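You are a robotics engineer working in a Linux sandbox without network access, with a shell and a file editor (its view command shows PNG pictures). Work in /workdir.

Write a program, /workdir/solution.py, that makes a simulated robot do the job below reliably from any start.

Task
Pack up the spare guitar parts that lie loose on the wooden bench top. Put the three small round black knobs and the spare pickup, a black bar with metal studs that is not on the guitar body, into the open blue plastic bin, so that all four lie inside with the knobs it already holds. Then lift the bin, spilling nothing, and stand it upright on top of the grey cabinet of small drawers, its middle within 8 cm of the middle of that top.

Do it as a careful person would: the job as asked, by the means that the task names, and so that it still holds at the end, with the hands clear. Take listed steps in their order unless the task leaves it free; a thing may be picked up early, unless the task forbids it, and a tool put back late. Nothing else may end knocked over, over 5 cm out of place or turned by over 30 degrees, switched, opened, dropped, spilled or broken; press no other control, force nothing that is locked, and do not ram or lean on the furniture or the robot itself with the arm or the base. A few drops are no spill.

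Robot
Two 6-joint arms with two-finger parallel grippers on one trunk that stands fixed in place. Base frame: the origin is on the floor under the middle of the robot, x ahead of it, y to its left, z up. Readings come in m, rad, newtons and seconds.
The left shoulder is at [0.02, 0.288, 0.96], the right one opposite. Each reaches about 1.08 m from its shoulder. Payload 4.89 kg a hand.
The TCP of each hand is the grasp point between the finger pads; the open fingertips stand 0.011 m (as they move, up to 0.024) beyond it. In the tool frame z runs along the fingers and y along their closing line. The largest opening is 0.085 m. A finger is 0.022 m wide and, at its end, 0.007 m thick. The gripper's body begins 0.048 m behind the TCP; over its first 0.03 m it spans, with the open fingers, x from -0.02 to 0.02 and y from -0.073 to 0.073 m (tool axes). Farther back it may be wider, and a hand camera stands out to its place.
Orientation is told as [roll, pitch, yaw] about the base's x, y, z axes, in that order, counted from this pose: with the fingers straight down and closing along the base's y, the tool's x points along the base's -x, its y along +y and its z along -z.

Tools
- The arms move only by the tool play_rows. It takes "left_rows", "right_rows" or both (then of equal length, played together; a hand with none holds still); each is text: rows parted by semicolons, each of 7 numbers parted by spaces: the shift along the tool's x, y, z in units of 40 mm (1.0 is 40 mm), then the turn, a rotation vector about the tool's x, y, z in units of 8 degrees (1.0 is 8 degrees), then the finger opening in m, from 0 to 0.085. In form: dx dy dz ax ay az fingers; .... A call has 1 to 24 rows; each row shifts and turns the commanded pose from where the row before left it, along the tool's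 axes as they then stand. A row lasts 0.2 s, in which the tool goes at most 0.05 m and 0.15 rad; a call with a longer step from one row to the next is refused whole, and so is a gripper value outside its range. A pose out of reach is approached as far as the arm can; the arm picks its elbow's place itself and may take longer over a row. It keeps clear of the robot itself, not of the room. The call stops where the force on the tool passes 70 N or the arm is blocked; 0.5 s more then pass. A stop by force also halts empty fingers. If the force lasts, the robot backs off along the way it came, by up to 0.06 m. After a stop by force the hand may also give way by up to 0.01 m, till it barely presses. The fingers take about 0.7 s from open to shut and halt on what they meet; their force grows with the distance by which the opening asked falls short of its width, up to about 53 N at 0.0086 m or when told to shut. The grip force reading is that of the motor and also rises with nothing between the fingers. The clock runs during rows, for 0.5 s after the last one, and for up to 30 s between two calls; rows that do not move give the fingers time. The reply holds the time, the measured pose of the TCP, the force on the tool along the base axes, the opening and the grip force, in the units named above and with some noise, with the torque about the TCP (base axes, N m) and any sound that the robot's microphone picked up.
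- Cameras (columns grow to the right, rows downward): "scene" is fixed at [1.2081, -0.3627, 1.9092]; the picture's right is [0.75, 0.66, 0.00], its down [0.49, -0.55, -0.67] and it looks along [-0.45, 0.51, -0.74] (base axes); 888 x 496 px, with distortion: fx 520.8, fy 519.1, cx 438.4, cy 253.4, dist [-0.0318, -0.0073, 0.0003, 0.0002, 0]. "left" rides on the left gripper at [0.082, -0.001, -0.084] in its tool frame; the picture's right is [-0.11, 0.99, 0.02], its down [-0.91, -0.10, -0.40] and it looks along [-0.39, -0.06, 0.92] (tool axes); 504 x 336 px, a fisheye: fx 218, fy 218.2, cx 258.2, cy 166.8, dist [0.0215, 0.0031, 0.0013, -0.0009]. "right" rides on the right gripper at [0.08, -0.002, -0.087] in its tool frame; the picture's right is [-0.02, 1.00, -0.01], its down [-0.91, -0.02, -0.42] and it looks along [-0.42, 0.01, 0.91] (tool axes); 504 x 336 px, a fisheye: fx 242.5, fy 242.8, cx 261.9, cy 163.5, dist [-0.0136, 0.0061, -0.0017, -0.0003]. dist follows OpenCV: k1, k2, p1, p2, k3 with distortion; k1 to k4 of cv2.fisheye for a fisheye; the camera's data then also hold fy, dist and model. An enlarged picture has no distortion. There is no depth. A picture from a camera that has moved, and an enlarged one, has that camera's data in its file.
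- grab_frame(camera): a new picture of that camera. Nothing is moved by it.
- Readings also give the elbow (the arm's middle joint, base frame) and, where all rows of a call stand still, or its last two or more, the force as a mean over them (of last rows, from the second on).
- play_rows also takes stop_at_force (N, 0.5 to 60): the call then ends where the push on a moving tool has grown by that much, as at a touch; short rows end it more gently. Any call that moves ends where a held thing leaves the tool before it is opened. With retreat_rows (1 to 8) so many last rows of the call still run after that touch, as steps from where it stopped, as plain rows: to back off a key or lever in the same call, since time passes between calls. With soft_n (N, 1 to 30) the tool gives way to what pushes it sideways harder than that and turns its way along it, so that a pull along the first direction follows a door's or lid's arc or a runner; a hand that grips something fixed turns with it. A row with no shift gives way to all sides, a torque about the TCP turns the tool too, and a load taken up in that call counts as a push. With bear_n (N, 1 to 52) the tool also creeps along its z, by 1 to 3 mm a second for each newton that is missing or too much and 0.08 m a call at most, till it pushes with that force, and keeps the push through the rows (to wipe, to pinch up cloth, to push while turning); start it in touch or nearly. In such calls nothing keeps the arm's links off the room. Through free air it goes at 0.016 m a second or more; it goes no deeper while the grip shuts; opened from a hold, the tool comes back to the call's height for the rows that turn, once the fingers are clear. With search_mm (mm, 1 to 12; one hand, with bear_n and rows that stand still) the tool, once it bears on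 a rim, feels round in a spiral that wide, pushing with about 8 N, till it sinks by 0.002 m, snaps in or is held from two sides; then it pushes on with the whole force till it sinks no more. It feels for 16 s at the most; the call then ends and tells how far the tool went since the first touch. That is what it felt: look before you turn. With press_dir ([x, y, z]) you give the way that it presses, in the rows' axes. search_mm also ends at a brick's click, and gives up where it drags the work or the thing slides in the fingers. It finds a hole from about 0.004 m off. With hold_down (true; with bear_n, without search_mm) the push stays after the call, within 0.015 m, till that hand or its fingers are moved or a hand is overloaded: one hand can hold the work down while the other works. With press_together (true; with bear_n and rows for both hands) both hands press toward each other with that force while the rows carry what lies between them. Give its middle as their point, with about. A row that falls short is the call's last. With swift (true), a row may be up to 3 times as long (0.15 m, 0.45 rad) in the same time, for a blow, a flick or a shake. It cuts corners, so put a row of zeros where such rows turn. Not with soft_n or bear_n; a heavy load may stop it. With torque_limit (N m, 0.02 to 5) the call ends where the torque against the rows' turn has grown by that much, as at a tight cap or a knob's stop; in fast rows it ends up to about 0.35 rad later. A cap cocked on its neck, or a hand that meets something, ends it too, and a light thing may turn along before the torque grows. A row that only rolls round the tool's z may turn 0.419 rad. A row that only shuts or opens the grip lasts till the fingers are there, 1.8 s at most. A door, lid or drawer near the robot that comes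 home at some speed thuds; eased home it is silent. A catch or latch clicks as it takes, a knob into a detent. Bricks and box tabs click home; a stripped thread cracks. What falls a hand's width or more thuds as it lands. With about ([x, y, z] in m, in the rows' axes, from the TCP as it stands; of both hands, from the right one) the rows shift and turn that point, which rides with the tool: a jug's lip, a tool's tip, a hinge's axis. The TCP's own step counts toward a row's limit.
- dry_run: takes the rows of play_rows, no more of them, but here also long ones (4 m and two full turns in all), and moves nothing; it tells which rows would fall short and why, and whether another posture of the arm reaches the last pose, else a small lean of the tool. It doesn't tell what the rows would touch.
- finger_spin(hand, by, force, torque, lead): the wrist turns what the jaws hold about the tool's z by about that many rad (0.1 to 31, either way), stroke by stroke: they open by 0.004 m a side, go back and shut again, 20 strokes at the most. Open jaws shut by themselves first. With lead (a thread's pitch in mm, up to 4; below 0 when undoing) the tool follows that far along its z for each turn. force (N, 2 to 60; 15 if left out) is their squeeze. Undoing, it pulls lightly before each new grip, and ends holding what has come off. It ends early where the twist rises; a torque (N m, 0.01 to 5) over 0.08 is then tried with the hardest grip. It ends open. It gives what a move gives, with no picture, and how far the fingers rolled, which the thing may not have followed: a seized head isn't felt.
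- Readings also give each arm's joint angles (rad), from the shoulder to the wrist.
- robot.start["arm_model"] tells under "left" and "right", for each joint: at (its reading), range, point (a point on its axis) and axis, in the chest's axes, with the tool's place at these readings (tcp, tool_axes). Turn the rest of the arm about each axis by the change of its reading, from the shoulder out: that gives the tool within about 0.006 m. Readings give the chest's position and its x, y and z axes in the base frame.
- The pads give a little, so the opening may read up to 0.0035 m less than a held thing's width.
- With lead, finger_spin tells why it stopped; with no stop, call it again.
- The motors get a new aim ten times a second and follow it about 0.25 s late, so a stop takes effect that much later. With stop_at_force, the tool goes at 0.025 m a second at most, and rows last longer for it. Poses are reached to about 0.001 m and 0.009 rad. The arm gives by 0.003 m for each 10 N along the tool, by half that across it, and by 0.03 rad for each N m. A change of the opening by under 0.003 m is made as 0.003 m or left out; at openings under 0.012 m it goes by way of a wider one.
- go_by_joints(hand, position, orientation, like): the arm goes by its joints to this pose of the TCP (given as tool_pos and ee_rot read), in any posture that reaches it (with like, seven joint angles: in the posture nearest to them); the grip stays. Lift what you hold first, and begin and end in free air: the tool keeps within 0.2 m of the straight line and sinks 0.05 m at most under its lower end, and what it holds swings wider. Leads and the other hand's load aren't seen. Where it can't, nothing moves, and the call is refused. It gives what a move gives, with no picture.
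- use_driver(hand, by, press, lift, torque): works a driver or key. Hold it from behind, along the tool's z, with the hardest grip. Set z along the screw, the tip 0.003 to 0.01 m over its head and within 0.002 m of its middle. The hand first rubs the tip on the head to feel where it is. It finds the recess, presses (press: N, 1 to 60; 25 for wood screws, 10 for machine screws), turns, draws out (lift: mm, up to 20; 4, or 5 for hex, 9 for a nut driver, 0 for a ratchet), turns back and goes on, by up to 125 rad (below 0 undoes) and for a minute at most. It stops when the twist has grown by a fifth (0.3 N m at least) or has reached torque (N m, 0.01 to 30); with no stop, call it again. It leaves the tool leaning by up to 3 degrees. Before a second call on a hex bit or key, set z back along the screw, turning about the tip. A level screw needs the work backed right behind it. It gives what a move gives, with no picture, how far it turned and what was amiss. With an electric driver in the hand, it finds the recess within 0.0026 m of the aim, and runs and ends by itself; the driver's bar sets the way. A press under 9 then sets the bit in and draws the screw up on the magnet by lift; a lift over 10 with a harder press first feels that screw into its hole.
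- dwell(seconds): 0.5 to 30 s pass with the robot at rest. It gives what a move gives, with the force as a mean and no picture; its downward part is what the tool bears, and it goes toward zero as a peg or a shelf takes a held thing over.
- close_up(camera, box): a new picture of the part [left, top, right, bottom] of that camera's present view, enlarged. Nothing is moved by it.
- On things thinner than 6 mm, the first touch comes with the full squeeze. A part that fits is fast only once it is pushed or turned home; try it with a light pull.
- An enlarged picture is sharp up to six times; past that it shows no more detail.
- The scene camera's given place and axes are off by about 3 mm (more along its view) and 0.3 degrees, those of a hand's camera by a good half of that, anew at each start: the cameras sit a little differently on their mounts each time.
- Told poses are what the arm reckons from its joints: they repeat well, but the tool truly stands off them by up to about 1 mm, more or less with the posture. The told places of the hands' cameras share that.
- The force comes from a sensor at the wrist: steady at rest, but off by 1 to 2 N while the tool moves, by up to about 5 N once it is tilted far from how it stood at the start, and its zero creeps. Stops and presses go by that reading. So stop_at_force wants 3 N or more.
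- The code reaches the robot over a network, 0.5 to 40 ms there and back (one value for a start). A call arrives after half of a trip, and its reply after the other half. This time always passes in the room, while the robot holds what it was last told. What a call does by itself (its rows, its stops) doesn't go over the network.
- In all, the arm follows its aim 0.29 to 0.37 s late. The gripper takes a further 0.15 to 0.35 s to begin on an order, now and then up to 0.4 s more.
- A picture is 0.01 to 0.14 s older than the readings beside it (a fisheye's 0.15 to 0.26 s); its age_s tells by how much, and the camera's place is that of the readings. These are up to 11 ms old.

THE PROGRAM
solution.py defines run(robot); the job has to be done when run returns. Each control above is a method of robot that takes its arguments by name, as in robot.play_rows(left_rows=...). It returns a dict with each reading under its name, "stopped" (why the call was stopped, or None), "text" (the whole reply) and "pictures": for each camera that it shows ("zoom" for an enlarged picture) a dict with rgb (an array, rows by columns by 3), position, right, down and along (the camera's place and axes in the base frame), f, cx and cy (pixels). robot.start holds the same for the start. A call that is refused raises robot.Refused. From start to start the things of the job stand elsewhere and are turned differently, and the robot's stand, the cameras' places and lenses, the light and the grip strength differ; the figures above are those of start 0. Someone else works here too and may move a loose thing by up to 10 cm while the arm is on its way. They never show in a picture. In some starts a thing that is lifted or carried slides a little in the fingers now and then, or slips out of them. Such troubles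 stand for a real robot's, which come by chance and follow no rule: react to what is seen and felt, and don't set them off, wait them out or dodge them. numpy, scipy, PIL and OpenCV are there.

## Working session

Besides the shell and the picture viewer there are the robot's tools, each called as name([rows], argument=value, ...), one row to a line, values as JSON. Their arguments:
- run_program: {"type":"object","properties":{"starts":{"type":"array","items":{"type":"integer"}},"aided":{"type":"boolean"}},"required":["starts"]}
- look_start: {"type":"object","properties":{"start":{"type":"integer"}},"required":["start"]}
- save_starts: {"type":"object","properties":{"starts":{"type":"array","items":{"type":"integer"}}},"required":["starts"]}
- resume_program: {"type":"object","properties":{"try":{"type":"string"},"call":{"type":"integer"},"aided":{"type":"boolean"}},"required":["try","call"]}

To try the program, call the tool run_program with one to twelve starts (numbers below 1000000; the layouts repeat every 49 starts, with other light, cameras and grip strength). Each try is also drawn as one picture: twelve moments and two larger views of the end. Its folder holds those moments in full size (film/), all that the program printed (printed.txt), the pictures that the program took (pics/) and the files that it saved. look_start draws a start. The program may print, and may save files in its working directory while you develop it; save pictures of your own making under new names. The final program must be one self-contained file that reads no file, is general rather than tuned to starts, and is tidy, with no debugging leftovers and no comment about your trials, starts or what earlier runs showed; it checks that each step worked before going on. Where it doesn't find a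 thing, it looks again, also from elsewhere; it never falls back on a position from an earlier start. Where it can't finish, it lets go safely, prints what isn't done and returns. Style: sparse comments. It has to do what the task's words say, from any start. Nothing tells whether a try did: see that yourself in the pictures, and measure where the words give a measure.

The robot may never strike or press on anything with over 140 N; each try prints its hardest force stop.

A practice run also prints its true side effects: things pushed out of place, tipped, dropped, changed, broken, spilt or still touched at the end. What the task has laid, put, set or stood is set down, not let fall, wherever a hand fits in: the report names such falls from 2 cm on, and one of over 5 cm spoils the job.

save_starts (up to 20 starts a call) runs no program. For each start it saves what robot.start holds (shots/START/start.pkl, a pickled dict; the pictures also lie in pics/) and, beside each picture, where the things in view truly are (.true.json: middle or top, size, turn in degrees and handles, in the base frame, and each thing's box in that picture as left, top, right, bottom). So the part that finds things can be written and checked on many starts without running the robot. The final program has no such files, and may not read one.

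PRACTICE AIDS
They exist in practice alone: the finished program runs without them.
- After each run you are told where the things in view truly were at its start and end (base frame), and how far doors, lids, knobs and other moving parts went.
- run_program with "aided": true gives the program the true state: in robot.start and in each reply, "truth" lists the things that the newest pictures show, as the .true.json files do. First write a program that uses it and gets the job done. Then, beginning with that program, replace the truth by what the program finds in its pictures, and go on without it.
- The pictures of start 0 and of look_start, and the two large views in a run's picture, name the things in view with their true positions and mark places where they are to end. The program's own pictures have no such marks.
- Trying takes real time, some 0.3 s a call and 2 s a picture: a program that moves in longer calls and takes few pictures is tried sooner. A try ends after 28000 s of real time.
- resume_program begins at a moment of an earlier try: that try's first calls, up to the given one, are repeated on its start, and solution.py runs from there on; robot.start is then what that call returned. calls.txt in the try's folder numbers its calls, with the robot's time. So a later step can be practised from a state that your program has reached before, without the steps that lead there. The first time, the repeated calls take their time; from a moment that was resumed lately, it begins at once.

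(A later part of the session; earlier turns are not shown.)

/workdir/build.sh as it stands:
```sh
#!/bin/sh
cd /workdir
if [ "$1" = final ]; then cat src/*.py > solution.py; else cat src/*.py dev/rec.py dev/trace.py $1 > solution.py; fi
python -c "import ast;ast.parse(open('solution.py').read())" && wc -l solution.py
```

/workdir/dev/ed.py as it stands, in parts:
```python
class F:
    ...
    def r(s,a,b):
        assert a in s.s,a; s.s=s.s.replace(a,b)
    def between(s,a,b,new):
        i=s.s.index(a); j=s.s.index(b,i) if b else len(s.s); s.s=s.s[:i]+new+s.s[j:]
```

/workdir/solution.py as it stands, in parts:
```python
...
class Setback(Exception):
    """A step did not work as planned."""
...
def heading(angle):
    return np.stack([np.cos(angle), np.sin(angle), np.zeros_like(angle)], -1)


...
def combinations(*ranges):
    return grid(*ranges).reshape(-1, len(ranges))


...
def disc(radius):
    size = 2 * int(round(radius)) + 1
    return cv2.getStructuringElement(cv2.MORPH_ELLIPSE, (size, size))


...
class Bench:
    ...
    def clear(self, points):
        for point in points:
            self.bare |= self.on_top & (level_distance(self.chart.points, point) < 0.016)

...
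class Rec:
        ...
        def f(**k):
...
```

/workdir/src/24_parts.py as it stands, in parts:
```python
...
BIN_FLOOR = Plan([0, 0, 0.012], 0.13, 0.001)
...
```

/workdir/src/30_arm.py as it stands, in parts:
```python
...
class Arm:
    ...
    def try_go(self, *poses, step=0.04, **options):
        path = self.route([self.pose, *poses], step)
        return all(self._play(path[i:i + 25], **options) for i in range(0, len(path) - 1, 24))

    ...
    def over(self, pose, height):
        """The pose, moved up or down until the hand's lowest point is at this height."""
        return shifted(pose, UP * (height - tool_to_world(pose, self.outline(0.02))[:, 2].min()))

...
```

```bash
cd /workdir && cat src/40_plans.py src/24_parts.py src/22_bench.py; awk 'length>120{print FILENAME": "FNR": "length}' src/*.py; cat why.sh; cat dev/trace.py
```

```text
# ---------------------------------------------------------------- planning

Choice = namedtuple("Choice", "cost pose")
Transfer = namedtuple("Transfer", "cost arm part pose")
Carry = namedtuple("Carry", "cost arm start end")
Pinch = namedtuple("Pinch", "width gap row half_size")  # gap: tips over the bench; row: preferred x in the bin
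PINCHES = {"knob": Pinch(0.0215, 0.005, -0.088, (KNOB_RADIUS, KNOB_RADIUS, KNOB_HEIGHT / 2)),
           "pickup": Pinch(0.02, 0.006, -0.045, (PICKUP_X, PICKUP_Y, PICKUP_HEIGHT / 2))}
PICK_PLAY, RELEASE_PLAY, WALL_OPENING = 0.017, 0.008, 0.045
EASY_TRANSFER, EASY_CARRY = 4.5, 3.5  # costs from which a better place for the bin is sought first


def by_cost(choice):
    return choice.cost


def shortfall(value, wanted):
    return np.maximum(1 - value / wanted, 0)


def cheapest(cost, poses, possible):
    if not possible.any():
        return Choice(np.inf, None)
    best = np.where(possible, cost, np.inf).argmin()
    return Choice(cost[best], poses[best])


def part_hull(part):
    """Points round the part's bottom, then the same round its top."""
    x, y, z = PINCHES[part.kind].half_size
    ring = heading(np.arange(8) * np.pi / 4) if part.kind == "knob" else combinations(np.linspace(-1, 1, 8), [-1, 1], [0])
    return part.body.to_world(np.vstack([ring, ring + 2 * UP]) * [x, y, z])


def crowding(hand, room, height):
    """A penalty for having points of the hand over other things: the lower, the worse."""
    weight = np.interp(hand[..., 2] - height, [0.02, 0.05, 0.06, 0.2], [1, 0.5, 0.12, 0.05])
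    penalty = np.minimum(shortfall(room(hand), 0.004), 4) * weight
    return penalty.max(-1) + 5 * penalty.mean(-1)


def plan_pick(arm, part, lean, bin_, room, failed):
    body, pinch = part.body, PINCHES[part.kind]
    width = pinch.width * body.scale
    yaw, aside = combinations(body.yaw + np.arange(0, 360, 10 if part.kind == "knob" else 180) * DEG,
                              [-0.004, 0, 0.004]).T
    poses = np.outer(yaw, [0, 0, 0, 1, 0, 0]) + [0, 0, 0, 0, lean, 0]
    pad = tool_to_world(poses, UP * tip_length(width) + [(0, 0, -0.005), (0.008, 0, 0), (-0.008, 0, 0)])
    poses[:, :3] = body.foot + aside[:, None] * heading(yaw) - pad[:, 0]
    poses[:, 2] = body.foot[2] + pinch.gap - pad[..., 2].min(1)
    hand = tool_to_world(poses, arm.outline(width + PICK_PLAY))
    from_bin = distance_to_bin(bin_, hand).min(1)
    slack = np.minimum(arm.slack(poses), arm.slack(shifted(poses, UP * 0.16)))
    cost = (3 * lean ** 2 + 60 * abs(aside) + 0.5 * crowding(hand, room, body.foot[2]) + 2 * shortfall(from_bin, 0.025)
            + shortfall(slack, 0.03) + 0.05 * abs(arm.posture(poses).twist))
    for pose in failed:
        cost += (level_distance(pose, poses) < 0.03) * (0.5 + np.cos(2 * (yaw - pose[3])) + 0.2 * np.cos(yaw - pose[3]))
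    return cheapest(cost, poses, (from_bin > 0.006) & (slack > 0) & (arm.from_cabinet(poses) > 0))


def plan_drag(arm, part, bin_, room):
    """Where shut fingers press on the part's top, and where they slide it to so that it lies free."""
    way, length, turn = combinations(np.arange(0, 360, 15) * DEG, [0.03, 0.045, 0.06], [0, np.pi]).T
    shifts = length[:, None] * heading(way)
    top = part_hull(part).max(0)[2] + tip_length(0)
    starts = np.column_stack([at_height(part.body.foot + 0.005 * heading(way), top), way + turn, 0 * way, 0 * way])
    ends, hulls = shifted(starts, shifts), part_hull(part) + shifts[:, None]
    hand = tool_to_world(starts, arm.outline(0))
    around = np.minimum(room(hulls), 0.5 * distance_to_bin(bin_, hulls))
    cost = 6 * shortfall(around, 0.04).mean(1) + 10 * length + 0.2 * crowding(hand, room, part.body.foot[2])
    cost[(np.minimum(arm.slack(starts), arm.slack(ends)) < 0) | (distance_to_bin(bin_, hand).min(1) < 0.006)] = np.inf
    return Carry(cost.min(), arm, starts[cost.argmin()], ends[cost.argmin()])


def plan_release(arm, kind, held, bin_, floor_room, failed=()):
    """Where to let go of the points `held` (tool axes): low over free floor, with the hand clear of the walls."""
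    opening, row = PINCHES[kind].width * bin_.scale + RELEASE_PLAY, PINCHES[kind].row
    angles = combinations(np.arange(-180, 180, 15), np.arange(-30, 31, 6), np.arange(-24, 25, 6)) * DEG
    angles = angles[np.hypot(angles[:, 1], angles[:, 2]) < 32 * DEG]
    turn = np.swapaxes(rotation(angles) @ FINGERS_DOWN, 1, 2)
    middle, half = held.mean(0), len(held) // 2
    part, hand = (held - middle) @ turn, (arm.outline(opening) - middle) @ turn
    tips = (combinations([-0.011, 0, 0.011], np.outer([-1, 1], opening / 2 + np.array([0, 0.012])).ravel(),
                         [tip_length(opening)]) - middle) @ turn
    both = np.concatenate([part, hand], 1)
    rise = part[:, half] - part[:, 0]
    tilt = np.arccos(np.clip(unit(rise)[:, 2], -1, 1))
    places = combinations(np.arange(-0.105, 0.09, 0.006), np.arange(-0.056, 0.057, 0.004), [0])
    places = places[np.argsort(shortfall(floor_room(places), 0.012) + places[:, 0])[:330]] * bin_.scale
    inner = (np.array([BIN_X, BIN_Y]) - BIN_WALL) * bin_.scale
    best = Choice(np.inf, None)
    for fall, fall_cost in ((0.004, 0), (0.009, 0.2), (0.014, 0.6), (0.018, 1.5), (0.03, 5)):
        if fall_cost > best.cost:
            break
        z = BIN_WALL * bin_.scale + np.linalg.norm(rise[0]) / 2 + fall
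        inside = (both[..., 2:] + z < BIN_RIM * bin_.scale + 0.004) * both[..., :2]
        clearance = np.minimum(inner + places[:, :2] + inside.min(1)[:, None],
                               inner - places[:, :2] - inside.max(1)[:, None]).min(-1)
        off_floor = both[..., 2].min(1) + z > BIN_WALL * bin_.scale + 0.001
        way, place = np.nonzero((clearance > 0.002) & (off_floor & (tilt < 40 * DEG))[:, None])
        if not len(way):
            continue
        spots = places[place] + UP * z
        poses = np.hstack([bin_.to_world((spots - middle @ turn[way]) / bin_.scale), angles[way] + [bin_.yaw, 0, 0]])
        room = floor_room((spots[:, None] + part[way, :half]) / bin_.scale).min(1)
        tip_room = floor_room((spots[:, None] + tips[way]) / bin_.scale)
        tip_room = np.maximum(tip_room, tips[way, :, 2] + z - 0.025 * bin_.scale).min(1)
        cost = (fall_cost + 2.5 * shortfall(clearance[way, place], 0.009) + 1.5 * shortfall(room, 0.005)
                + 0.5 * shortfall(tip_room, 0.004) + 2 * tilt[way] ** 2
                + 35 * np.clip(spots[:, 0] / bin_.scale - row, 0, 0.05))
        for pose in failed:
            cost += 2.0 * (level_distance(pose, poses) < 0.012) * (abs(wrap(poses[:, 3:] - pose[3:])).max(1) < 0.3)
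        order = np.lexsort([cost, way])
        few = order[np.arange(len(way)) - np.searchsorted(way, way[order]) < 12]
        slack = np.minimum(arm.slack(poses[few]), arm.slack(shifted(poses[few], UP * 0.16)))
        best = min(best, cheapest(cost[few] + shortfall(slack, 0.025), poses[few], slack > 0), key=by_cost)
    return best


def plan_transfer(arm, part, bin_, room, floor_room, failed=()):
    """The pick that is best together with the release that it allows."""
    picks = [plan_pick(arm, part, lean, bin_, room, failed) for lean in np.arange(-36, 37, 12) * DEG]
    best = Transfer(np.inf, arm, part, None)
    for pick in sorted(picks, key=by_cost)[:3]:
        if pick.cost < best.cost:
            release = plan_release(arm, part.kind, world_to_tool(pick.pose, part_hull(part)), bin_, floor_room)
            if pick.cost + release.cost < best.cost:
                best = Transfer(pick.cost + release.cost, arm, part, pick.pose)
    return best


def wall_grips(arm, scale):
    """Poses that pinch the rim of a bin standing at the origin, as deep as the hand fits, with their costs."""
    x, y = (BIN_X - BIN_WALL / 2) * scale, (BIN_Y - BIN_WALL / 2) * scale
    spots = [(-way * short, side * y, np.arccos(way), 70, 8 * short)
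             for side in (-1, 1) for way in (-1, 1) for short in (0, 0.02, 0.035, 0.05)]
    spots += [(-x, 0, way * np.pi / 2, 20, 1.5) for way in (-1, 1)]  # the back wall needs a steep grip to bear the lever
    bin_, hand = Body.upright(np.zeros(3), 0, scale), arm.outline(WALL_OPENING)
    depths = np.arange(0.02, -0.001, -0.002)
    grips, costs = [], []
    for *place, yaw, most_lean, cost in spots:
        for lean in np.arange(0, most_lean + 1, 5) * DEG:
            poses = np.array([[*place, BIN_RIM * scale - depth, yaw, lean, 0] for depth in depths])
            fits = distance_to_bin_walls(bin_, tool_to_world(poses, hand)).min(1) > 0.002
            if fits.any():
                grips.append(poses[fits.argmax()])
                costs.append(cost + 0.3 * lean + 1.2 * shortfall(depths[fits.argmax()], 0.02) ** 2)
    return np.array(grips), np.array(costs)


def at_stands(points, stands):
    """The points, turned and moved to each stand [x, y, z, yaw]."""
    return points @ np.swapaxes(rotation(np.outer(stands[:, 3], [1, 0, 0])), 1, 2) + stands[:, None, :3]


def bin_footprints(stands, scale):
    return at_stands(scale * combinations(np.linspace(-BIN_X, BIN_X, 14), np.linspace(-BIN_Y, BIN_Y, 9), [0]), stands)


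def grips_at(grips, stands):
    poses = np.tile(grips, (len(stands), 1, 1))
    poses[..., :3] = at_stands(grips[:, :3], stands)
    poses[..., 3] += stands[:, 3:]
    return poses


def headroom(arm, poses):
    """How far the wrist keeps from the space over the cabinet that a shelf may take up."""
    joints = arm.cabinet.to_local(arm.posture(poses).joints)
    return arm.cabinet.scale * box_distance(joints, (-0.3, -0.04, CABINET_HEIGHT + 0.27), (2, 1, 2)).min(-1) - 0.075


def plan_carry(arm, bin_, stands, stand_costs, height, failed=()):
    """The best grip and stand to take the bin to, with its foot at this height on the way."""
    grips, costs = wall_grips(arm, bin_.scale)
    starts = grips_at(grips, np.array([[*bin_.foot, bin_.yaw]]))[0]
    ends = grips_at(grips, stands)
    for pose in failed:
        costs += 0.6 * (level_distance(pose, starts) < 0.01) * (abs(starts[:, 4] - pose[4]) < 8 * DEG)
    lifted, arriving = shifted(starts, UP * min(0.06, height - bin_.foot[2])), at_height(ends, grips[:, 2] + height)
    start_slack = np.minimum(arm.slack(starts), arm.slack(lifted))
    end_slack = np.min([arm.slack(ends), arm.slack(arriving), headroom(arm, arriving)], axis=0)
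    cost = costs + stand_costs[:, None] + 0.6 * shortfall(start_slack, 0.025) + 0.8 * shortfall(end_slack, 0.025)
    cost[(end_slack < 0) | (start_slack < 0)] = np.inf
    for stand, grip in zip(*np.unravel_index(np.argsort(cost, axis=None)[:200], cost.shape)):
        if np.isinf(cost[stand, grip]):
            break
        path = arm.route([lifted[grip], at_height(lifted[grip], arriving[stand, grip, 2]), arriving[stand, grip]], 0.03)
        if min(arm.slack(path).min(), headroom(arm, path).min()) > -0.003:
            return Carry(cost[stand, grip], arm, starts[grip], ends[stand, grip])
    return Carry(np.inf, arm, None, None)


def plan_shelving(arm, bin_, height, failed=()):
    cabinet = arm.cabinet
    along, forward, turn = combinations(np.linspace(-0.04, 0.04, 5), [0, -0.015, -0.03], np.arange(0, 360, 5) * DEG).T
    feet = cabinet.to_world(np.stack([along, forward, np.full_like(along, CABINET_HEIGHT)], 1))
    costs = 8 * abs(along) + 15 * abs(forward) + 0.3 * abs(np.sin(turn))
    return plan_carry(arm, bin_, np.column_stack([feet, cabinet.yaw + turn]), costs, height, failed)


# ---------------------------------------------------------------- seeing the loose parts

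Part = namedtuple("Part", "kind body score")
WORTH_A_LOOK, SURE = 0.5, 1.3  # scores of how much a dark thing is like one of the parts


def by_score(part):
    return part.score


def part_outline(kind):
    """Points round the part at half its height, with their outward normals."""
    if kind == "knob":
        normals = heading(np.arange(16) * np.pi / 8)
        return normals * KNOB_RADIUS + UP * KNOB_HEIGHT / 2, normals
    sides = combinations(np.linspace(-0.85, 0.85, 6), [-1, 1], [1])
    ends = combinations([-1, 1], [-0.3, 0, 0.3], [1])
    points = np.vstack([sides, ends]) * [PICKUP_X, PICKUP_Y, PICKUP_HEIGHT / 2]
    return points, np.vstack([sides * [0, 1, 0], ends * [1, 0, 0]])


def outline_contrast(view, kind, feet, yaws, scale, gap, enough):
    """For each foot and yaw, how much of the part's outline is black or grey within and wood without."""
    warmth = np.log((view.rgb[..., :2].max(-1) - 0.8 * view.rgb[..., 2]).clip(0) + 8)
    warmth = blur(warmth, max(0.3, gap / 3 / view.pixel_size(feet.mean(0))))
    points, normals = part_outline(kind)
    scores = []
    for turn in rotation(np.outer(yaws, [1, 0, 0])):
        within, without = (view.project(feet[:, None] + (points * scale + side * gap * normals) @ turn.T)
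                           for side in (-0.8, 1.2))
        step = (sample(warmth, without) - sample(warmth, within)) * view.sees(within) * view.sees(without)
        scores.append(np.clip(step / enough, -1, 1).mean(1))
    return np.transpose(scores)


def marking(view, kind, body):
    """How clearly the part shows its white pointer line or its row of studs."""
    light = np.log(view.rgb.mean(-1) + 15)
    if kind == "knob":
        line = grid([0.003, 0.0055, 0.008], [0, -0.003, 0.003], [KNOB_HEIGHT])[:, :, 0]
        turns = rotation(np.outer(np.arange(0, 360, 8) * DEG, [1, 0, 0]))
        shifts = combinations([-0.0015, 0, 0.0015], [-0.0015, 0, 0.0015], [0])
        points = np.einsum("tij,abj->tabi", turns, line) + shifts[:, None, None, None]
        values = sample(light, view.project(body.to_world(points)))
        return (values[..., 0] - values[..., 1:].max(-1)).min(-1).max()
    rows = grid(np.linspace(-0.036, 0.036, 72), np.linspace(-0.004, 0.004, 7), [PICKUP_HEIGHT])
    values = sample(light, view.project(body.to_world(rows))).reshape(6, 12, -1)
    return np.ptp(values, axis=1).min(0).max()


def settle_part(view, kind, body):
    for reach in (0.004, 0.0015):
        steps = np.linspace(-reach, reach, 7)
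        feet = body.foot + combinations(steps, steps, [0])
        yaws = body.yaw + (steps * 20 if kind == "pickup" else np.zeros(1))
        scores = outline_contrast(view, kind, feet, yaws, body.scale, 0.002, 3)
        place, turn = np.unravel_index(scores.argmax(), scores.shape)
        body = Body.upright(feet[place], yaws[turn], body.scale)
    return body


def spot_parts(view, plan, allowed, scale):
    """Dark things of a part's outline that lie on wood, at the allowed cells of the plan."""
    rgb, seen = plan.picture(view)
    if (seen & allowed).sum() < 500:
        return []
    light, tint = compare_with_wood(rgb, seen & allowed)
    ground = ((light > 0.4) & (tint < 0.06)) | (rgb[..., 2] > 1.15 * rgb[..., :2].max(-1))
    dark = blur(light, 0.004 / plan.cell) < 0.68
    feet = plan.points[seen & allowed & dark & (blur(np.float32(ground & seen), 0.02 / plan.cell) > 0.27)]
    parts, taken = [], np.zeros(len(feet), bool)
    for kind, yaws in (("pickup", np.arange(0, 180, 6) * DEG), ("knob", np.zeros(1))) if len(feet) else ():
        scores = outline_contrast(view, kind, feet, yaws, scale, 0.0045, 0.6)
        scores[taken] = 0
        while scores.max() > 0.6:
            place, turn = np.unravel_index(scores.argmax(), scores.shape)
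            body = settle_part(view, kind, Body.upright(feet[place], yaws[turn], scale))
            fit = outline_contrast(view, kind, body.foot[None], [body.yaw], scale, 0.002, 0.6).item()
            parts.append(Part(kind, body, 2 * fit - 1 + min(marking(view, kind, body), 0.8)))
            scores[level_distance(feet, feet[place]) < (0.016 if kind == "knob" else 0.04)] = 0
            if kind == "pickup" and fit > 0.7:
                taken |= (abs(body.to_local(feet)) < [PICKUP_X, PICKUP_Y + 0.003, 1]).all(1)
    return parts


def with_credit_for_place(part, room, earlier_room=None):
    """Glare, or lying on another face, hides a part's markings; lying alone, or where nothing was, makes up for it."""
    points, normals = part_outline(part.kind)
    alone = np.mean([room(part.body.to_world(points + gap * normals)) > 0 for gap in (0.012, 0.016, 0.02)])
    new = earlier_room is not None and earlier_room(part.body.foot) > 0.006
    return part._replace(score=part.score + np.interp(alone, [0.4, 0.75, 0.88, 0.95], [-0.4, 0, 0, 0.55]) + 1.1 * new)


BIN_FLOOR = Plan([0, 0, 0.012], 0.13, 0.001)


def bin_contents(view, bin_):
    """The cells of BIN_FLOOR on which something lies."""
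    pixels = view.project(bin_.to_world(BIN_FLOOR.points))
    inside = (abs(BIN_FLOOR.points[..., :2]) < [BIN_X - 0.006, BIN_Y - 0.006]).all(-1) & view.sees(pixels)
    blueness, blue = sample(view.blueness, pixels), sample(view.rgb[..., 2], pixels)
    around = cv2.medianBlur(blue.astype(np.uint8), 61)
    odd = inside & ((blueness < 0.65 * np.median(blueness[inside])) | (blue < 0.6 * around))
    return large_patches(ndimage.binary_fill_holes(ndimage.binary_closing(odd, disc(2))), 40)


def newly_covered(before, after):
    """The area gained in patches as broad as a part; shadows along the walls and small shifts are narrower."""
    return ndimage.binary_opening(after & ~ndimage.binary_dilation(before, disc(2)), disc(7)).sum() * BIN_FLOOR.cell ** 2


# ---------------------------------------------------------------- seeing the bench

class Plan:
    """A square grid on a level plane, on which pictures are laid out as seen from above."""

    def __init__(self, middle, half, cell):
        self.middle, self.cell, self.count = np.array(middle, float), cell, int(half / cell)
        steps = np.arange(-self.count, self.count + 1) * cell
        self.points = grid(steps, steps, [0])[:, :, 0] + self.middle

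    def picture(self, view):
        pixels = view.project(self.points)
        spread = 0.4 * self.cell / view.pixel_size(self.middle)
        return sample(blur(view.rgb, spread) if spread > 0.6 else view.rgb, pixels), view.sees(pixels)

    def room(self, free):
        """A function for the distance from points to the nearest cell that is not free; negative inside those."""
        distances = self.cell * (ndimage.distance_transform_edt(free) - ndimage.distance_transform_edt(~free))
        distances = distances.astype(np.float32)
        return lambda points: sample(distances, (points - self.middle)[..., 1::-1] / self.cell + self.count)


def large_patches(mask, cells):
    labels, _ = ndimage.label(mask)
    return (labels > 0) & (np.bincount(labels.ravel())[labels] >= cells)


def compare_with_wood(rgb, where):
    """Brightness relative to the wood that prevails in `where`, and the distance from its tint."""
    light = rgb[..., :2].mean(-1) + 1
    wood = np.median(rgb[where & (light >= np.percentile(light[where], 55))], axis=0)
    tint = (rgb + 2) / (rgb + 2).sum(-1, keepdims=True) - wood / wood.sum()
    return light / wood[:2].mean(), np.linalg.norm(tint, axis=-1)


def wood_in(view, plan, where):
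    rgb, seen = plan.picture(view)
    if (seen & where).sum() < 1500:
        return np.zeros_like(seen)
    light, tint = compare_with_wood(rgb, seen & where)
    return seen & (light > 0.6) & (light < 1.5) & (tint < 0.045)


def corner_contour(view, corner):
    local, directions = edge_samples([[(0, 0, 0), (0.3, 0, 0)], [(0, 0, 0), (0, 0.3, 0)]], 0.008)
    return local, view.edge_normals(corner.to_world(local), directions @ rotation(corner.angles).T)


def spot_corner(views, bin_):
    """The corner, next to the robot, of the top that the bin stands on; its x and y run along the edges."""
    plan = Plan(bin_.foot, 0.95, 0.005)
    near_bin = np.linalg.norm(plan.points - bin_.foot, axis=-1) < 0.4
    near_robot = np.linalg.norm(plan.points[..., :2], axis=-1) < np.linalg.norm(bin_.foot[:2]) + 0.25
    wood = (np.sum([wood_in(view, plan, near_bin) for view in views], axis=0) >= 2) & near_robot
    points = plan.points[large_patches(ndimage.binary_opening(wood, disc(3)), 1200)]
    if len(points) < 2000:
        return None

    def edge(angle):
        depth = points @ heading(angle)
        start = np.percentile(depth, 0.3)
        return start * heading(angle), (abs(depth - start) < 0.012).sum()

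    away = np.arctan2(points[:, 1].mean(), points[:, 0].mean())
    yaw = max(away + np.arange(-90, 0, 0.5) * DEG, key=lambda a: edge(a)[1] + edge(a + np.pi / 2)[1])
    corner = Body.upright(edge(yaw)[0] + edge(yaw + np.pi / 2)[0] + UP * bin_.foot[2], yaw, 1.0)
    return fit_to_edges(views, corner, corner_contour, colour_edge_strength, [0, 1, 3], (0.025, 0.012))[0]


class Bench:
    """The bench top, with a chart of where it was last seen to be bare."""

    def __init__(self, corner):
        self.corner, self.height = corner, corner.foot[2]
        self.chart = Plan(corner.to_world([0.35, 0.35, 0]), 0.85, 0.002)
        self.on_top = self.from_edge(self.chart.points) > 0
        self.bare, self.charted = np.zeros_like(self.on_top), np.zeros_like(self.on_top)

    def from_edge(self, points):
        return self.corner.to_local(points)[..., :2].min(-1)

    def update(self, view, bin_):
        rgb, seen = self.chart.picture(view)
        behind_bin = sample(bin_silhouette(view, bin_), view.project(self.chart.points)) > 0
        seen = ndimage.binary_erosion(seen & ~behind_bin, iterations=5)
        if (seen & self.on_top).sum() > 500:
            light, tint = compare_with_wood(rgb, seen & self.on_top)
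            steps = cv2.morphologyEx(np.log(rgb + 15), cv2.MORPH_GRADIENT, disc(1)).max(-1)
            things = large_patches(seen & ((steps > 0.2) | (light < 0.35) | (tint > 0.08)), 40)
            self.bare[seen] = (self.on_top & ~things)[seen]
            self.charted |= seen
        self.bare |= self.on_top & ~seen & (distance_to_bin(bin_, self.chart.points) < 0.015)

    def clear(self, points):
        for point in points:
            self.bare |= self.on_top & (level_distance(self.chart.points, point) < 0.016)

    def room(self, unseen_is_free=False):
        unseen = self.on_top & ~self.charted
        return self.chart.room(large_patches(self.bare | (unseen & unseen_is_free), 4000))


src/24_parts.py: 109: 121
src/40_plans.py: 31: 122
src/40_plans.py: 137: 121
#!/bin/sh
for r in /workdir/runs/$1; do echo "== $r"; grep '!!\|\[[0-9]*\] [a-z]' $r/log.txt | grep -v 'changed by as much.*{}\|/pack !!' | cut -c1-${2:-240} | head -${3:-12}; done
LOG=[]
def log(*a): LOG.append(' '.join(str(x) for x in a))
def fmt(x):
    if isinstance(x,Body): return 'B(%s y%.1f s%.3f)'%(x.foot.round(4),wrap(x.yaw)/DEG,x.scale)+(' t%s'%(x.angles[1:]/DEG).round(1) if x.angles[1:].any() else '')
    if isinstance(x,np.ndarray): return ('%s%s'%(x[:3].round(4),(wrap(x[3:])/DEG).round(0))) if x.shape==(6,) else str(x.round(3)) if x.size<5 else '.'
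    if isinstance(x,(float,np.floating)): return '%.5g'%x
    if isinstance(x,Part): return '%s[%.3f %.3f %.0f]%.2f'%(x.kind[0],*x.body.foot[:2],x.body.yaw/DEG,x.score)
    if isinstance(x,list) and x and isinstance(x[0],Part): x=[p for p in sorted(x,key=by_score)[::-1] if p.score>0.9]
    if isinstance(x,(tuple,list)): return '('+' '.join(fmt(y) for y in x[:8])+')'
    if isinstance(x,Arm): return x.name
    return str(x) if isinstance(x,(str,int,bool,np.bool_,type(None))) else '.'
def traced(owner,name,rec,args=True):
    f=owner[name] if isinstance(owner,dict) else getattr(owner,name)
    def g(*a,**k):
        old=rec.tag; rec.tag=old+'/'+name; t=time.process_time()
        try: r=f(*a,**k)
        except Exception as e: log('%5.0f p%d'%(rec.state['clock'],len(rec.pics)),rec.tag,'!!',e); raise
        else: log('%5.0f p%d'%(rec.state['clock'],len(rec.pics)),rec.tag,fmt(a) if args else '','->',fmt(r),'cpu %.1f'%(time.process_time()-t) if time.process_time()-t>2 else ''); return r
        finally: rec.tag=old
    if isinstance(owner,dict): owner[name]=g
    else: setattr(owner,name,g)
def run(robot):
    rec=Rec(robot); SN=[]
    for n in vars(Job).copy():
        if callable(getattr(Job,n)) and n not in('__init__','work','next_step','use','scene','look_at','overviews','holds','parts_in','lay_out','loose_parts','in_reach','forget','follow_leads','withdraw','release','report'): traced(Job,n,rec,n not in('pick','carry_bin','transfer_for'))
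    for n in('feel_down','grip','upward_force'): traced(Arm,n,rec)
    for n in('plan_shelving','fit_cabinet'): traced(globals(),n,rec,False)
    job=Job(rec); f=track_bin; g=Job.next_step
    def refit(views,b,*a):
        r=f(views,b,*a)
        log('        bin',*([fmt(r),'d %.4f overlap %.2f share %.2f'%(displacement(r,b),blue_overlap(views,r),fit_bin(views,r,[0,1,3],(0.004,))[1]),err(r,true_bin(rec.truth)) if rec.truth and named(rec.truth,'knob bin') else ''] if r else ['!! not seen'])); return r
    def step(s):
        if s.bench: SN.append(dict(clock=rec.state['clock'],bin=s.bin,corner=s.bench.corner,bare=np.packbits(s.bench.bare),charted=np.packbits(s.bench.charted),cabinet=s.cabinet,contents=s.contents,leads=list(s.leads),failed_picks=list(s.failed_picks),poses=[a.pose for a in s.arms]))
        g(s)
    globals()['track_bin']=refit; Job.next_step=step
    try: job.work()
    finally:
        job.let_go(); job.report()
        rec.save(); open('log.txt','w').write('\n'.join(LOG)+'\n')
        def plain(x): return ('B',x.foot,x.angles,x.scale) if isinstance(x,Body) else {k:plain(v) for k,v in x.items()} if isinstance(x,dict) else [plain(v) for v in x] if isinstance(x,(list,tuple)) else x
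        pickle.dump(plain(SN),open('snap.pkl','wb'))
```

```bash
cd /workdir && grep -h "Setback" runs/01[789]_*/printed.txt | sort | uniq -c | sort -rn | head -20; ls runs | tail -5; cat dev/ed.py; cat dev/rec.py; cut -c1-170 runs/019_*/log.txt | grep -v scan | head -70
```

```text
      8 Setback: the fingers met something on the way down to the pickup.
      6 Setback: the pickup has not arrived in the bin.
      5 Setback: the knob was not gripped.
      5 Setback: the knob has not arrived in the bin.
      3 Setback: the right arm did not arrive (stopped in row 9 (right hand): the held thing left the tool; the commanded pose is now the measured one).
      2 Setback: the right arm did not arrive (stopped in row 5 (right hand): the held thing left the tool; the commanded pose is now the measured one).
      2 Setback: the left arm did not arrive (stopped in row 6 (left hand): the held thing left the tool; the commanded pose is now the measured one).
      1 Setback: the right arm did not arrive (stopped in row 8 (right hand): the held thing left the tool; the commanded pose is now the measured one).
      1 Setback: the right arm did not arrive (stopped in row 7 (right hand): the held thing left the tool; the commanded pose is now the measured one).
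      1 Setback: the right arm did not arrive (stopped in row 4 (right hand): the held thing left the tool; the commanded pose is now the measured one).
      1 Setback: the right arm did not arrive (stopped in row 11 (right hand): the held thing left the tool; the commanded pose is now the measured one).
      1 Setback: the pickup is not where it was seen.
      1 Setback: the left arm did not arrive (stopped in row 8 (left hand): the held thing left the tool; the commanded pose is now the measured one).
      1 Setback: the knob slipped out of the fingers.
      1 Setback: the bin did not come up with the hand.
018_start18
018_start3
018_start5
018_start8
019_start16
class F:
    def __init__(s,p): s.p='/workdir/'+p; s.s=open(s.p).read()
    def __enter__(s): return s
    def __exit__(s,t,*a):
        if t is None: open(s.p,'w').write(s.s)
    def r(s,a,b):
        assert a in s.s,a; s.s=s.s.replace(a,b)
    def between(s,a,b,new):
        i=s.s.index(a); j=s.s.index(b,i) if b else len(s.s); s.s=s.s[:i]+new+s.s[j:]

# ---- development only
import pickle, time
np.set_printoptions(suppress=True,linewidth=200,precision=4)
def named(th,n): return [t for t in th if t['name']==n]
def true_bin(th):
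    b=named(th,'knob bin')[0]
    h=np.array(b['handles'][0])-b['centre']
    return Body.upright([*b['centre'][:2],b['foot_top_z'][0]],np.arctan2(h[1],h[0]),b['size'][1]/0.2487)
def true_cab(th):
    c=named(th,'parts cabinet top')[0]; k=c['size'][0]/0.41
    return Body.upright(np.array(c['top'])-UP*k*0.317,c['yaw']*DEG,k)
def err(a,b): return '%s yaw %.1f s %.3f'%(((a.foot-b.foot)*1000).round(1),wrap(a.yaw-b.yaw)/DEG,a.scale-b.scale)
class Rec:
    def __init__(s,robot):
        s.r=robot; s.start=robot.start; s.Refused=robot.Refused; s.pics=[]; s.tag=''; s.truth=robot.start.get('truth')
        s.state={k:v for k,v in robot.start.items() if k not in('pictures','text','truth','arm_model')}
    def __getattr__(s,n):
        def f(**k):
            r=getattr(s.r,n)(**k)
            if r.get('truth') is not None: s.truth=r['truth']
            s.state.update({a:v for a,v in r.items() if a not in('pictures','text','truth')})
            extra={a:v for a,v in r.items() if a not in s.start and 'joints allow' not in a and 'mean' not in a and not a.startswith('stop')}
            if r.get('stopped') or (extra and n not in('grab_frame','close_up')): log('   [%.0f]'%s.state['clock'],n,(r.get('stopped') or '')[:100],{a:v for a,v in extra.items() if not a.startswith('stop')})
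            for c,p in (r.get('pictures') or {}).items():
                p=dict(p); p['rgb']=cv2.imencode('.jpg',p['rgb'],[cv2.IMWRITE_JPEG_QUALITY,97,cv2.IMWRITE_JPEG_SAMPLING_FACTOR,cv2.IMWRITE_JPEG_SAMPLING_FACTOR_444])[1]
                p.update(name=s.tag,cam=k.get('camera'),zoom=c=='zoom',truth=r.get('truth'),state=dict(s.state)); s.pics.append(p)
            return r
        return f
    def save(s): pickle.dump(s.pics,open('pics.pkl','wb'))
  466 p4 /pack_next_part/transfer_for  -> (5.5609 right p[0.683 0.050 142]1.73 [0.6803 0.0524 0.8438][142. -12.   0.]) cpu 3.0
  466 p4 /pack_next_part/shift_bin/transfer_for  -> (5.5609 right p[0.683 0.050 142]1.73 [0.6803 0.0524 0.8438][142. -12.   0.]) 
  466 p4 /pack_next_part/shift_bin/transfer_for  -> (5.6149 right p[0.683 0.050 142]1.73 [0.6834 0.05   0.8427][142.   0.   0.]) 
  466 p4 /pack_next_part/shift_bin/transfer_for  -> (5.851 right p[0.683 0.050 142]1.73 [0.6803 0.0524 0.8438][142. -12.   0.]) 
  466 p4 /pack_next_part/shift_bin/transfer_for  -> (5.5609 right p[0.683 0.050 142]1.73 [0.6803 0.0524 0.8438][142. -12.   0.]) 
  466 p4 /pack_next_part/shift_bin/transfer_for  -> (5.8812 right p[0.683 0.050 142]1.73 [0.6834 0.05   0.8427][142.   0.   0.]) 
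  466 p4 /pack_next_part/shift_bin/transfer_for  -> (5.6149 right p[0.683 0.050 142]1.73 [0.6834 0.05   0.8427][142.   0.   0.]) 
  466 p4 /pack_next_part/shift_bin/transfer_for  -> (5.5609 right p[0.683 0.050 142]1.73 [0.6803 0.0524 0.8438][142. -12.   0.]) 
  466 p4 /pack_next_part/shift_bin/transfer_for  -> (5.5609 right p[0.683 0.050 142]1.73 [0.6803 0.0524 0.8438][142. -12.   0.]) 
  466 p4 /pack_next_part/shift_bin/transfer_for  -> (5.5609 right p[0.683 0.050 142]1.73 [0.6803 0.0524 0.8438][142. -12.   0.]) 
  466 p4 /pack_next_part/shift_bin/transfer_for  -> (5.6149 right p[0.683 0.050 142]1.73 [0.6834 0.05   0.8427][142.   0.   0.]) 
  466 p4 /pack_next_part/shift_bin/transfer_for  -> (5.5609 right p[0.683 0.050 142]1.73 [0.6803 0.0524 0.8438][142. -12.   0.]) 
  466 p4 /pack_next_part/shift_bin/transfer_for  -> (5.5609 right p[0.683 0.050 142]1.73 [0.6803 0.0524 0.8438][142. -12.   0.]) 
  466 p4 /pack_next_part/shift_bin/transfer_for  -> (5.6149 right p[0.683 0.050 142]1.73 [0.6834 0.05   0.8427][142.   0.   0.]) 
  466 p4 /pack_next_part/shift_bin/transfer_for  -> (5.5609 right p[0.683 0.050 142]1.73 [0.6803 0.0524 0.8438][142. -12.   0.]) 
  466 p4 /pack_next_part/shift_bin/transfer_for  -> (5.6149 right p[0.683 0.050 142]1.73 [0.6834 0.05   0.8427][142.   0.   0.]) 
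  466 p4 /pack_next_part/shift_bin/transfer_for  -> (5.5609 right p[0.683 0.050 142]1.73 [0.6803 0.0524 0.8438][142. -12.   0.]) cpu 2.0
  466 p4 /pack_next_part/shift_bin/transfer_for  -> (5.5609 right p[0.683 0.050 142]1.73 [0.6803 0.0524 0.8438][142. -12.   0.]) 
  466 p4 /pack_next_part/shift_bin/transfer_for  -> (5.5609 right p[0.683 0.050 142]1.73 [0.6803 0.0524 0.8438][142. -12.   0.]) 
  466 p4 /pack_next_part/shift_bin/transfer_for  -> (5.5609 right p[0.683 0.050 142]1.73 [0.6803 0.0524 0.8438][142. -12.   0.]) cpu 2.3
  466 p4 /pack_next_part/shift_bin/transfer_for  -> (5.5609 right p[0.683 0.050 142]1.73 [0.6803 0.0524 0.8438][142. -12.   0.]) 
  466 p4 /pack_next_part/shift_bin/transfer_for  -> (5.5609 right p[0.683 0.050 142]1.73 [0.6803 0.0524 0.8438][142. -12.   0.]) 
  466 p4 /pack_next_part/shift_bin/transfer_for  -> (5.5609 right p[0.683 0.050 142]1.73 [0.6803 0.0524 0.8438][142. -12.   0.]) 
  466 p4 /pack_next_part/shift_bin/transfer_for  -> (5.5609 right p[0.683 0.050 142]1.73 [0.6803 0.0524 0.8438][142. -12.   0.]) cpu 2.3
  466 p4 /pack_next_part/shift_bin/transfer_for  -> (5.5609 right p[0.683 0.050 142]1.73 [0.6803 0.0524 0.8438][142. -12.   0.]) cpu 2.3
  466 p4 /pack_next_part/shift_bin (. [0.683 0.05  0.813] .) -> False cpu 60.1
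   [512] play_rows stopped in row 4 (right hand): the force on the tool changed by as much as was asked; the commanded  {}
  512 p6 /pack_next_part/pick/feel_down (right [0.6787 0.0527 0.8438][142. -12.   0.]) -> 0.020989 
  512 p6 /pack_next_part/pick !! the fingers met something on the way down to the pickup
  512 p6 /pack_next_part !! the fingers met something on the way down to the pickup
  515 p6 /let_go (.) -> None 
        bin B([ 0.775  -0.3098  0.8129] y-158.6 s0.905) d 0.0012 overlap 0.93 share 0.98 [ 1.   0.2 -0.1] yaw -0.3 s -0.008
  520 p8 /measure_bin (.) -> 0 
  525 p10 /pack_next_part/transfer_for  -> (7.0967 right p[0.683 0.050 142]1.66 [0.6828 0.05   0.8427][-38.   0.   0.]) cpu 2.9
   [556] play_rows stopped in row 6 (left hand): the force on the tool changed by as much as was asked; the commanded p {}
  556 p10 /pack_next_part/drag_clear/feel_down (left [0.6779 0.0487 0.8457][-165.    0.    0.]) -> 0.0072966 
  561 p10 /pack_next_part/drag_clear (. p[0.683 0.050 142]1.66) -> True 
  561 p10 /pack_next_part (.) -> None cpu 4.6
  563 p12 /pack_next_part/transfer_for  -> (4.1647 right p[0.656 0.044 142]2.11 [0.6469 0.0507 0.8439][142. -24.   0.]) cpu 2.7
   [581] play_rows stopped in row 5 (left hand): the force on the tool changed by as much as was asked; the commanded p {}
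  581 p12 /pack_next_part/drag_clear/feel_down (left [0.6511 0.0435 0.8457][0. 0. 0.]) -> 0.0073966 
  586 p12 /pack_next_part/drag_clear (. p[0.656 0.044 142]2.11) -> True 
  586 p12 /pack_next_part (.) -> None cpu 4.3
  588 p14 /pack_next_part/transfer_for  -> (3.0211 right p[0.621 0.043 142]2.03 [0.6183 0.0458 0.8427][-38.   0.   0.]) cpu 2.8
  616 p16 /pack_next_part/pick/feel_down (right [0.6219 0.0445 0.8427][-38.   0.   0.]) -> 0.00045819 
  618 p16 /pack_next_part/pick/grip (right 0) -> 0.0172 
  620 p16 /pack_next_part/pick  -> None 
        bin B([ 0.7725 -0.3094  0.8129] y-158.7 s0.905) d 0.0028 overlap 0.87 share 0.71 [-1.5  0.6 -0.1] yaw -0.4 s -0.008
  634 p18 /pack_next_part/put_in_bin/feel_down (right [ 0.8185 -0.3064  0.8542][111.  -6. -12.]) -> 0.00051923 
  635 p18 /pack_next_part/put_in_bin/grip (right 0.026096) -> 0.026 
  638 p18 /pack_next_part/put_in_bin (. pickup .) -> None 
  638 p18 /pack_next_part (.) -> None cpu 5.2
        bin B([ 0.7749 -0.3097  0.8129] y-158.6 s0.905) d 0.0003 overlap 0.92 share 0.98 [ 0.9  0.3 -0.1] yaw -0.3 s -0.008
  641 p20 /count_part/measure_bin (.) -> 0.002158 
  641 p20 /count_part (.) -> None 
  641 p20 /shelve_bin/plan_shelving  -> (1.2416 left [ 0.7168 -0.2577  0.9143][21. 50.  0.] [1.0028 0.5499 1.1993][24. 50.  0.]) cpu 2.3
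  641 p20 /shelve_bin/plan_shelving  -> (inf right None None) cpu 2.3
  666 p20 /shelve_bin/carry_bin/grip_bin/feel_down (left [ 0.7168 -0.2577  0.9143][21. 50.  0.]) -> -0.00075303 
  667 p20 /shelve_bin/carry_bin/grip_bin/upward_force (left) -> -0.7 
  669 p20 /shelve_bin/carry_bin/grip_bin/grip (left 0) -> 0.0028 
        bin B([ 0.7744 -0.3213  0.8129] y-158.6 s0.905) d 0.0117 overlap 0.75 share 0.65 [  0.4 -11.3  -0.1] yaw -0.3 s -0.008
  670 p22 /shelve_bin/carry_bin/grip_bin (. left [ 0.7168 -0.2577  0.9143][21. 50.  0.]) -> -0.7 
  673 p22 /shelve_bin/carry_bin/upward_force (left) -> -6 
   [696] play_rows stopped in row 11 (left hand): the force on the tool changed by as much as was asked; the commanded  {}
  696 p22 /shelve_bin/carry_bin/feel_down (left [1.0028 0.5499 1.1743][24. 50.  0.]) -> 0.029119 
  697 p22 /shelve_bin/carry_bin/grip (left 0.045) -> 0.0448 
  702 p22 /shelve_bin/carry_bin  -> None 
  702 p22 /shelve_bin (.) -> None cpu 5.2
        bin B([1.0672 0.4976 1.0978] y-156.3 s0.905) d 0.0060 overlap 0.74 share 0.67 [ 7.2 -1.4 -6.2] yaw -0.8 s -0.008
  705 p25 /check_shelved (.) -> None 
```

```bash
cd /workdir/dev && cat > /tmp/e.py <<'EOF'
import sys; sys.path.insert(0,'/workdir/dev')
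from ed import F
with F('src/30_arm.py') as f:
    f.between('''        if not self.try_go(*poses, **options):
            if not self.reading''','    def over(','''        if self.try_go(*poses, **options):
            return
        if not self.reading["stopped"]:
            self.unreached.append(poses[-1])
            raise Setback(f"the {self.name} arm did not reach its aim")
        if "left the tool" in self.reading["stopped"]:
            raise Setback(f"what the {self.name} hand held has slipped out")
        raise Setback(f"the {self.name} arm was stopped on its way")

''')
with F('src/40_plans.py') as f:
    f.r('''    ring = heading(np.arange(8) * np.pi / 4) if part.kind == "knob" else combinations(np.linspace(-1, 1, 8), [-1, 1], [0])
''','''    if part.kind == "knob":
        ring = heading(np.arange(8) * np.pi / 4)
    else:
        ring = combinations(np.linspace(-1, 1, 8), [-1, 1], [0])
''')
    f.r("# the back wall needs a steep grip to bear the lever","# only a steep grip bears the lever on the back")
with F('src/24_parts.py') as f:
    f.r('''    return ndimage.binary_opening(after & ~ndimage.binary_dilation(before, disc(2)), disc(7)).sum() * BIN_FLOOR.cell ** 2
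''','''    gained = after & ~ndimage.binary_dilation(before, disc(2))
    return ndimage.binary_opening(gained, disc(7)).sum() * BIN_FLOOR.cell ** 2
''')
with F('src/50_job.py') as f:
    f.r('''            print("A part that left the hand over the bin was not seen in it, but is not on the bench either.")
            self.to_pack.clear()
''','''            self.unconfirmed, self.to_pack = +self.to_pack, Counter()
''')
    f.r('''        self.under_way = None  # the kind''','''        self.unconfirmed = Counter()  # those of them that did not turn up on the bench either
        self.under_way = None  # the kind''')
    f.r('''        print(f"Not done:''','''        for kind, count in self.unconfirmed.items():
            print(f"Not confirmed: {count} {kind}(s) let go over the bin, but seen neither in it nor on the bench.")
        print(f"Not done:''')
EOF
python /tmp/e.py; cd ..; awk 'length>120{print FILENAME": "FNR": "length}' src/*.py; ./build.sh final && python -m pyflakes solution.py; ./build.sh
```

```text
1635 solution.py
1706 solution.py
python3.13: No module named pyflakes
```

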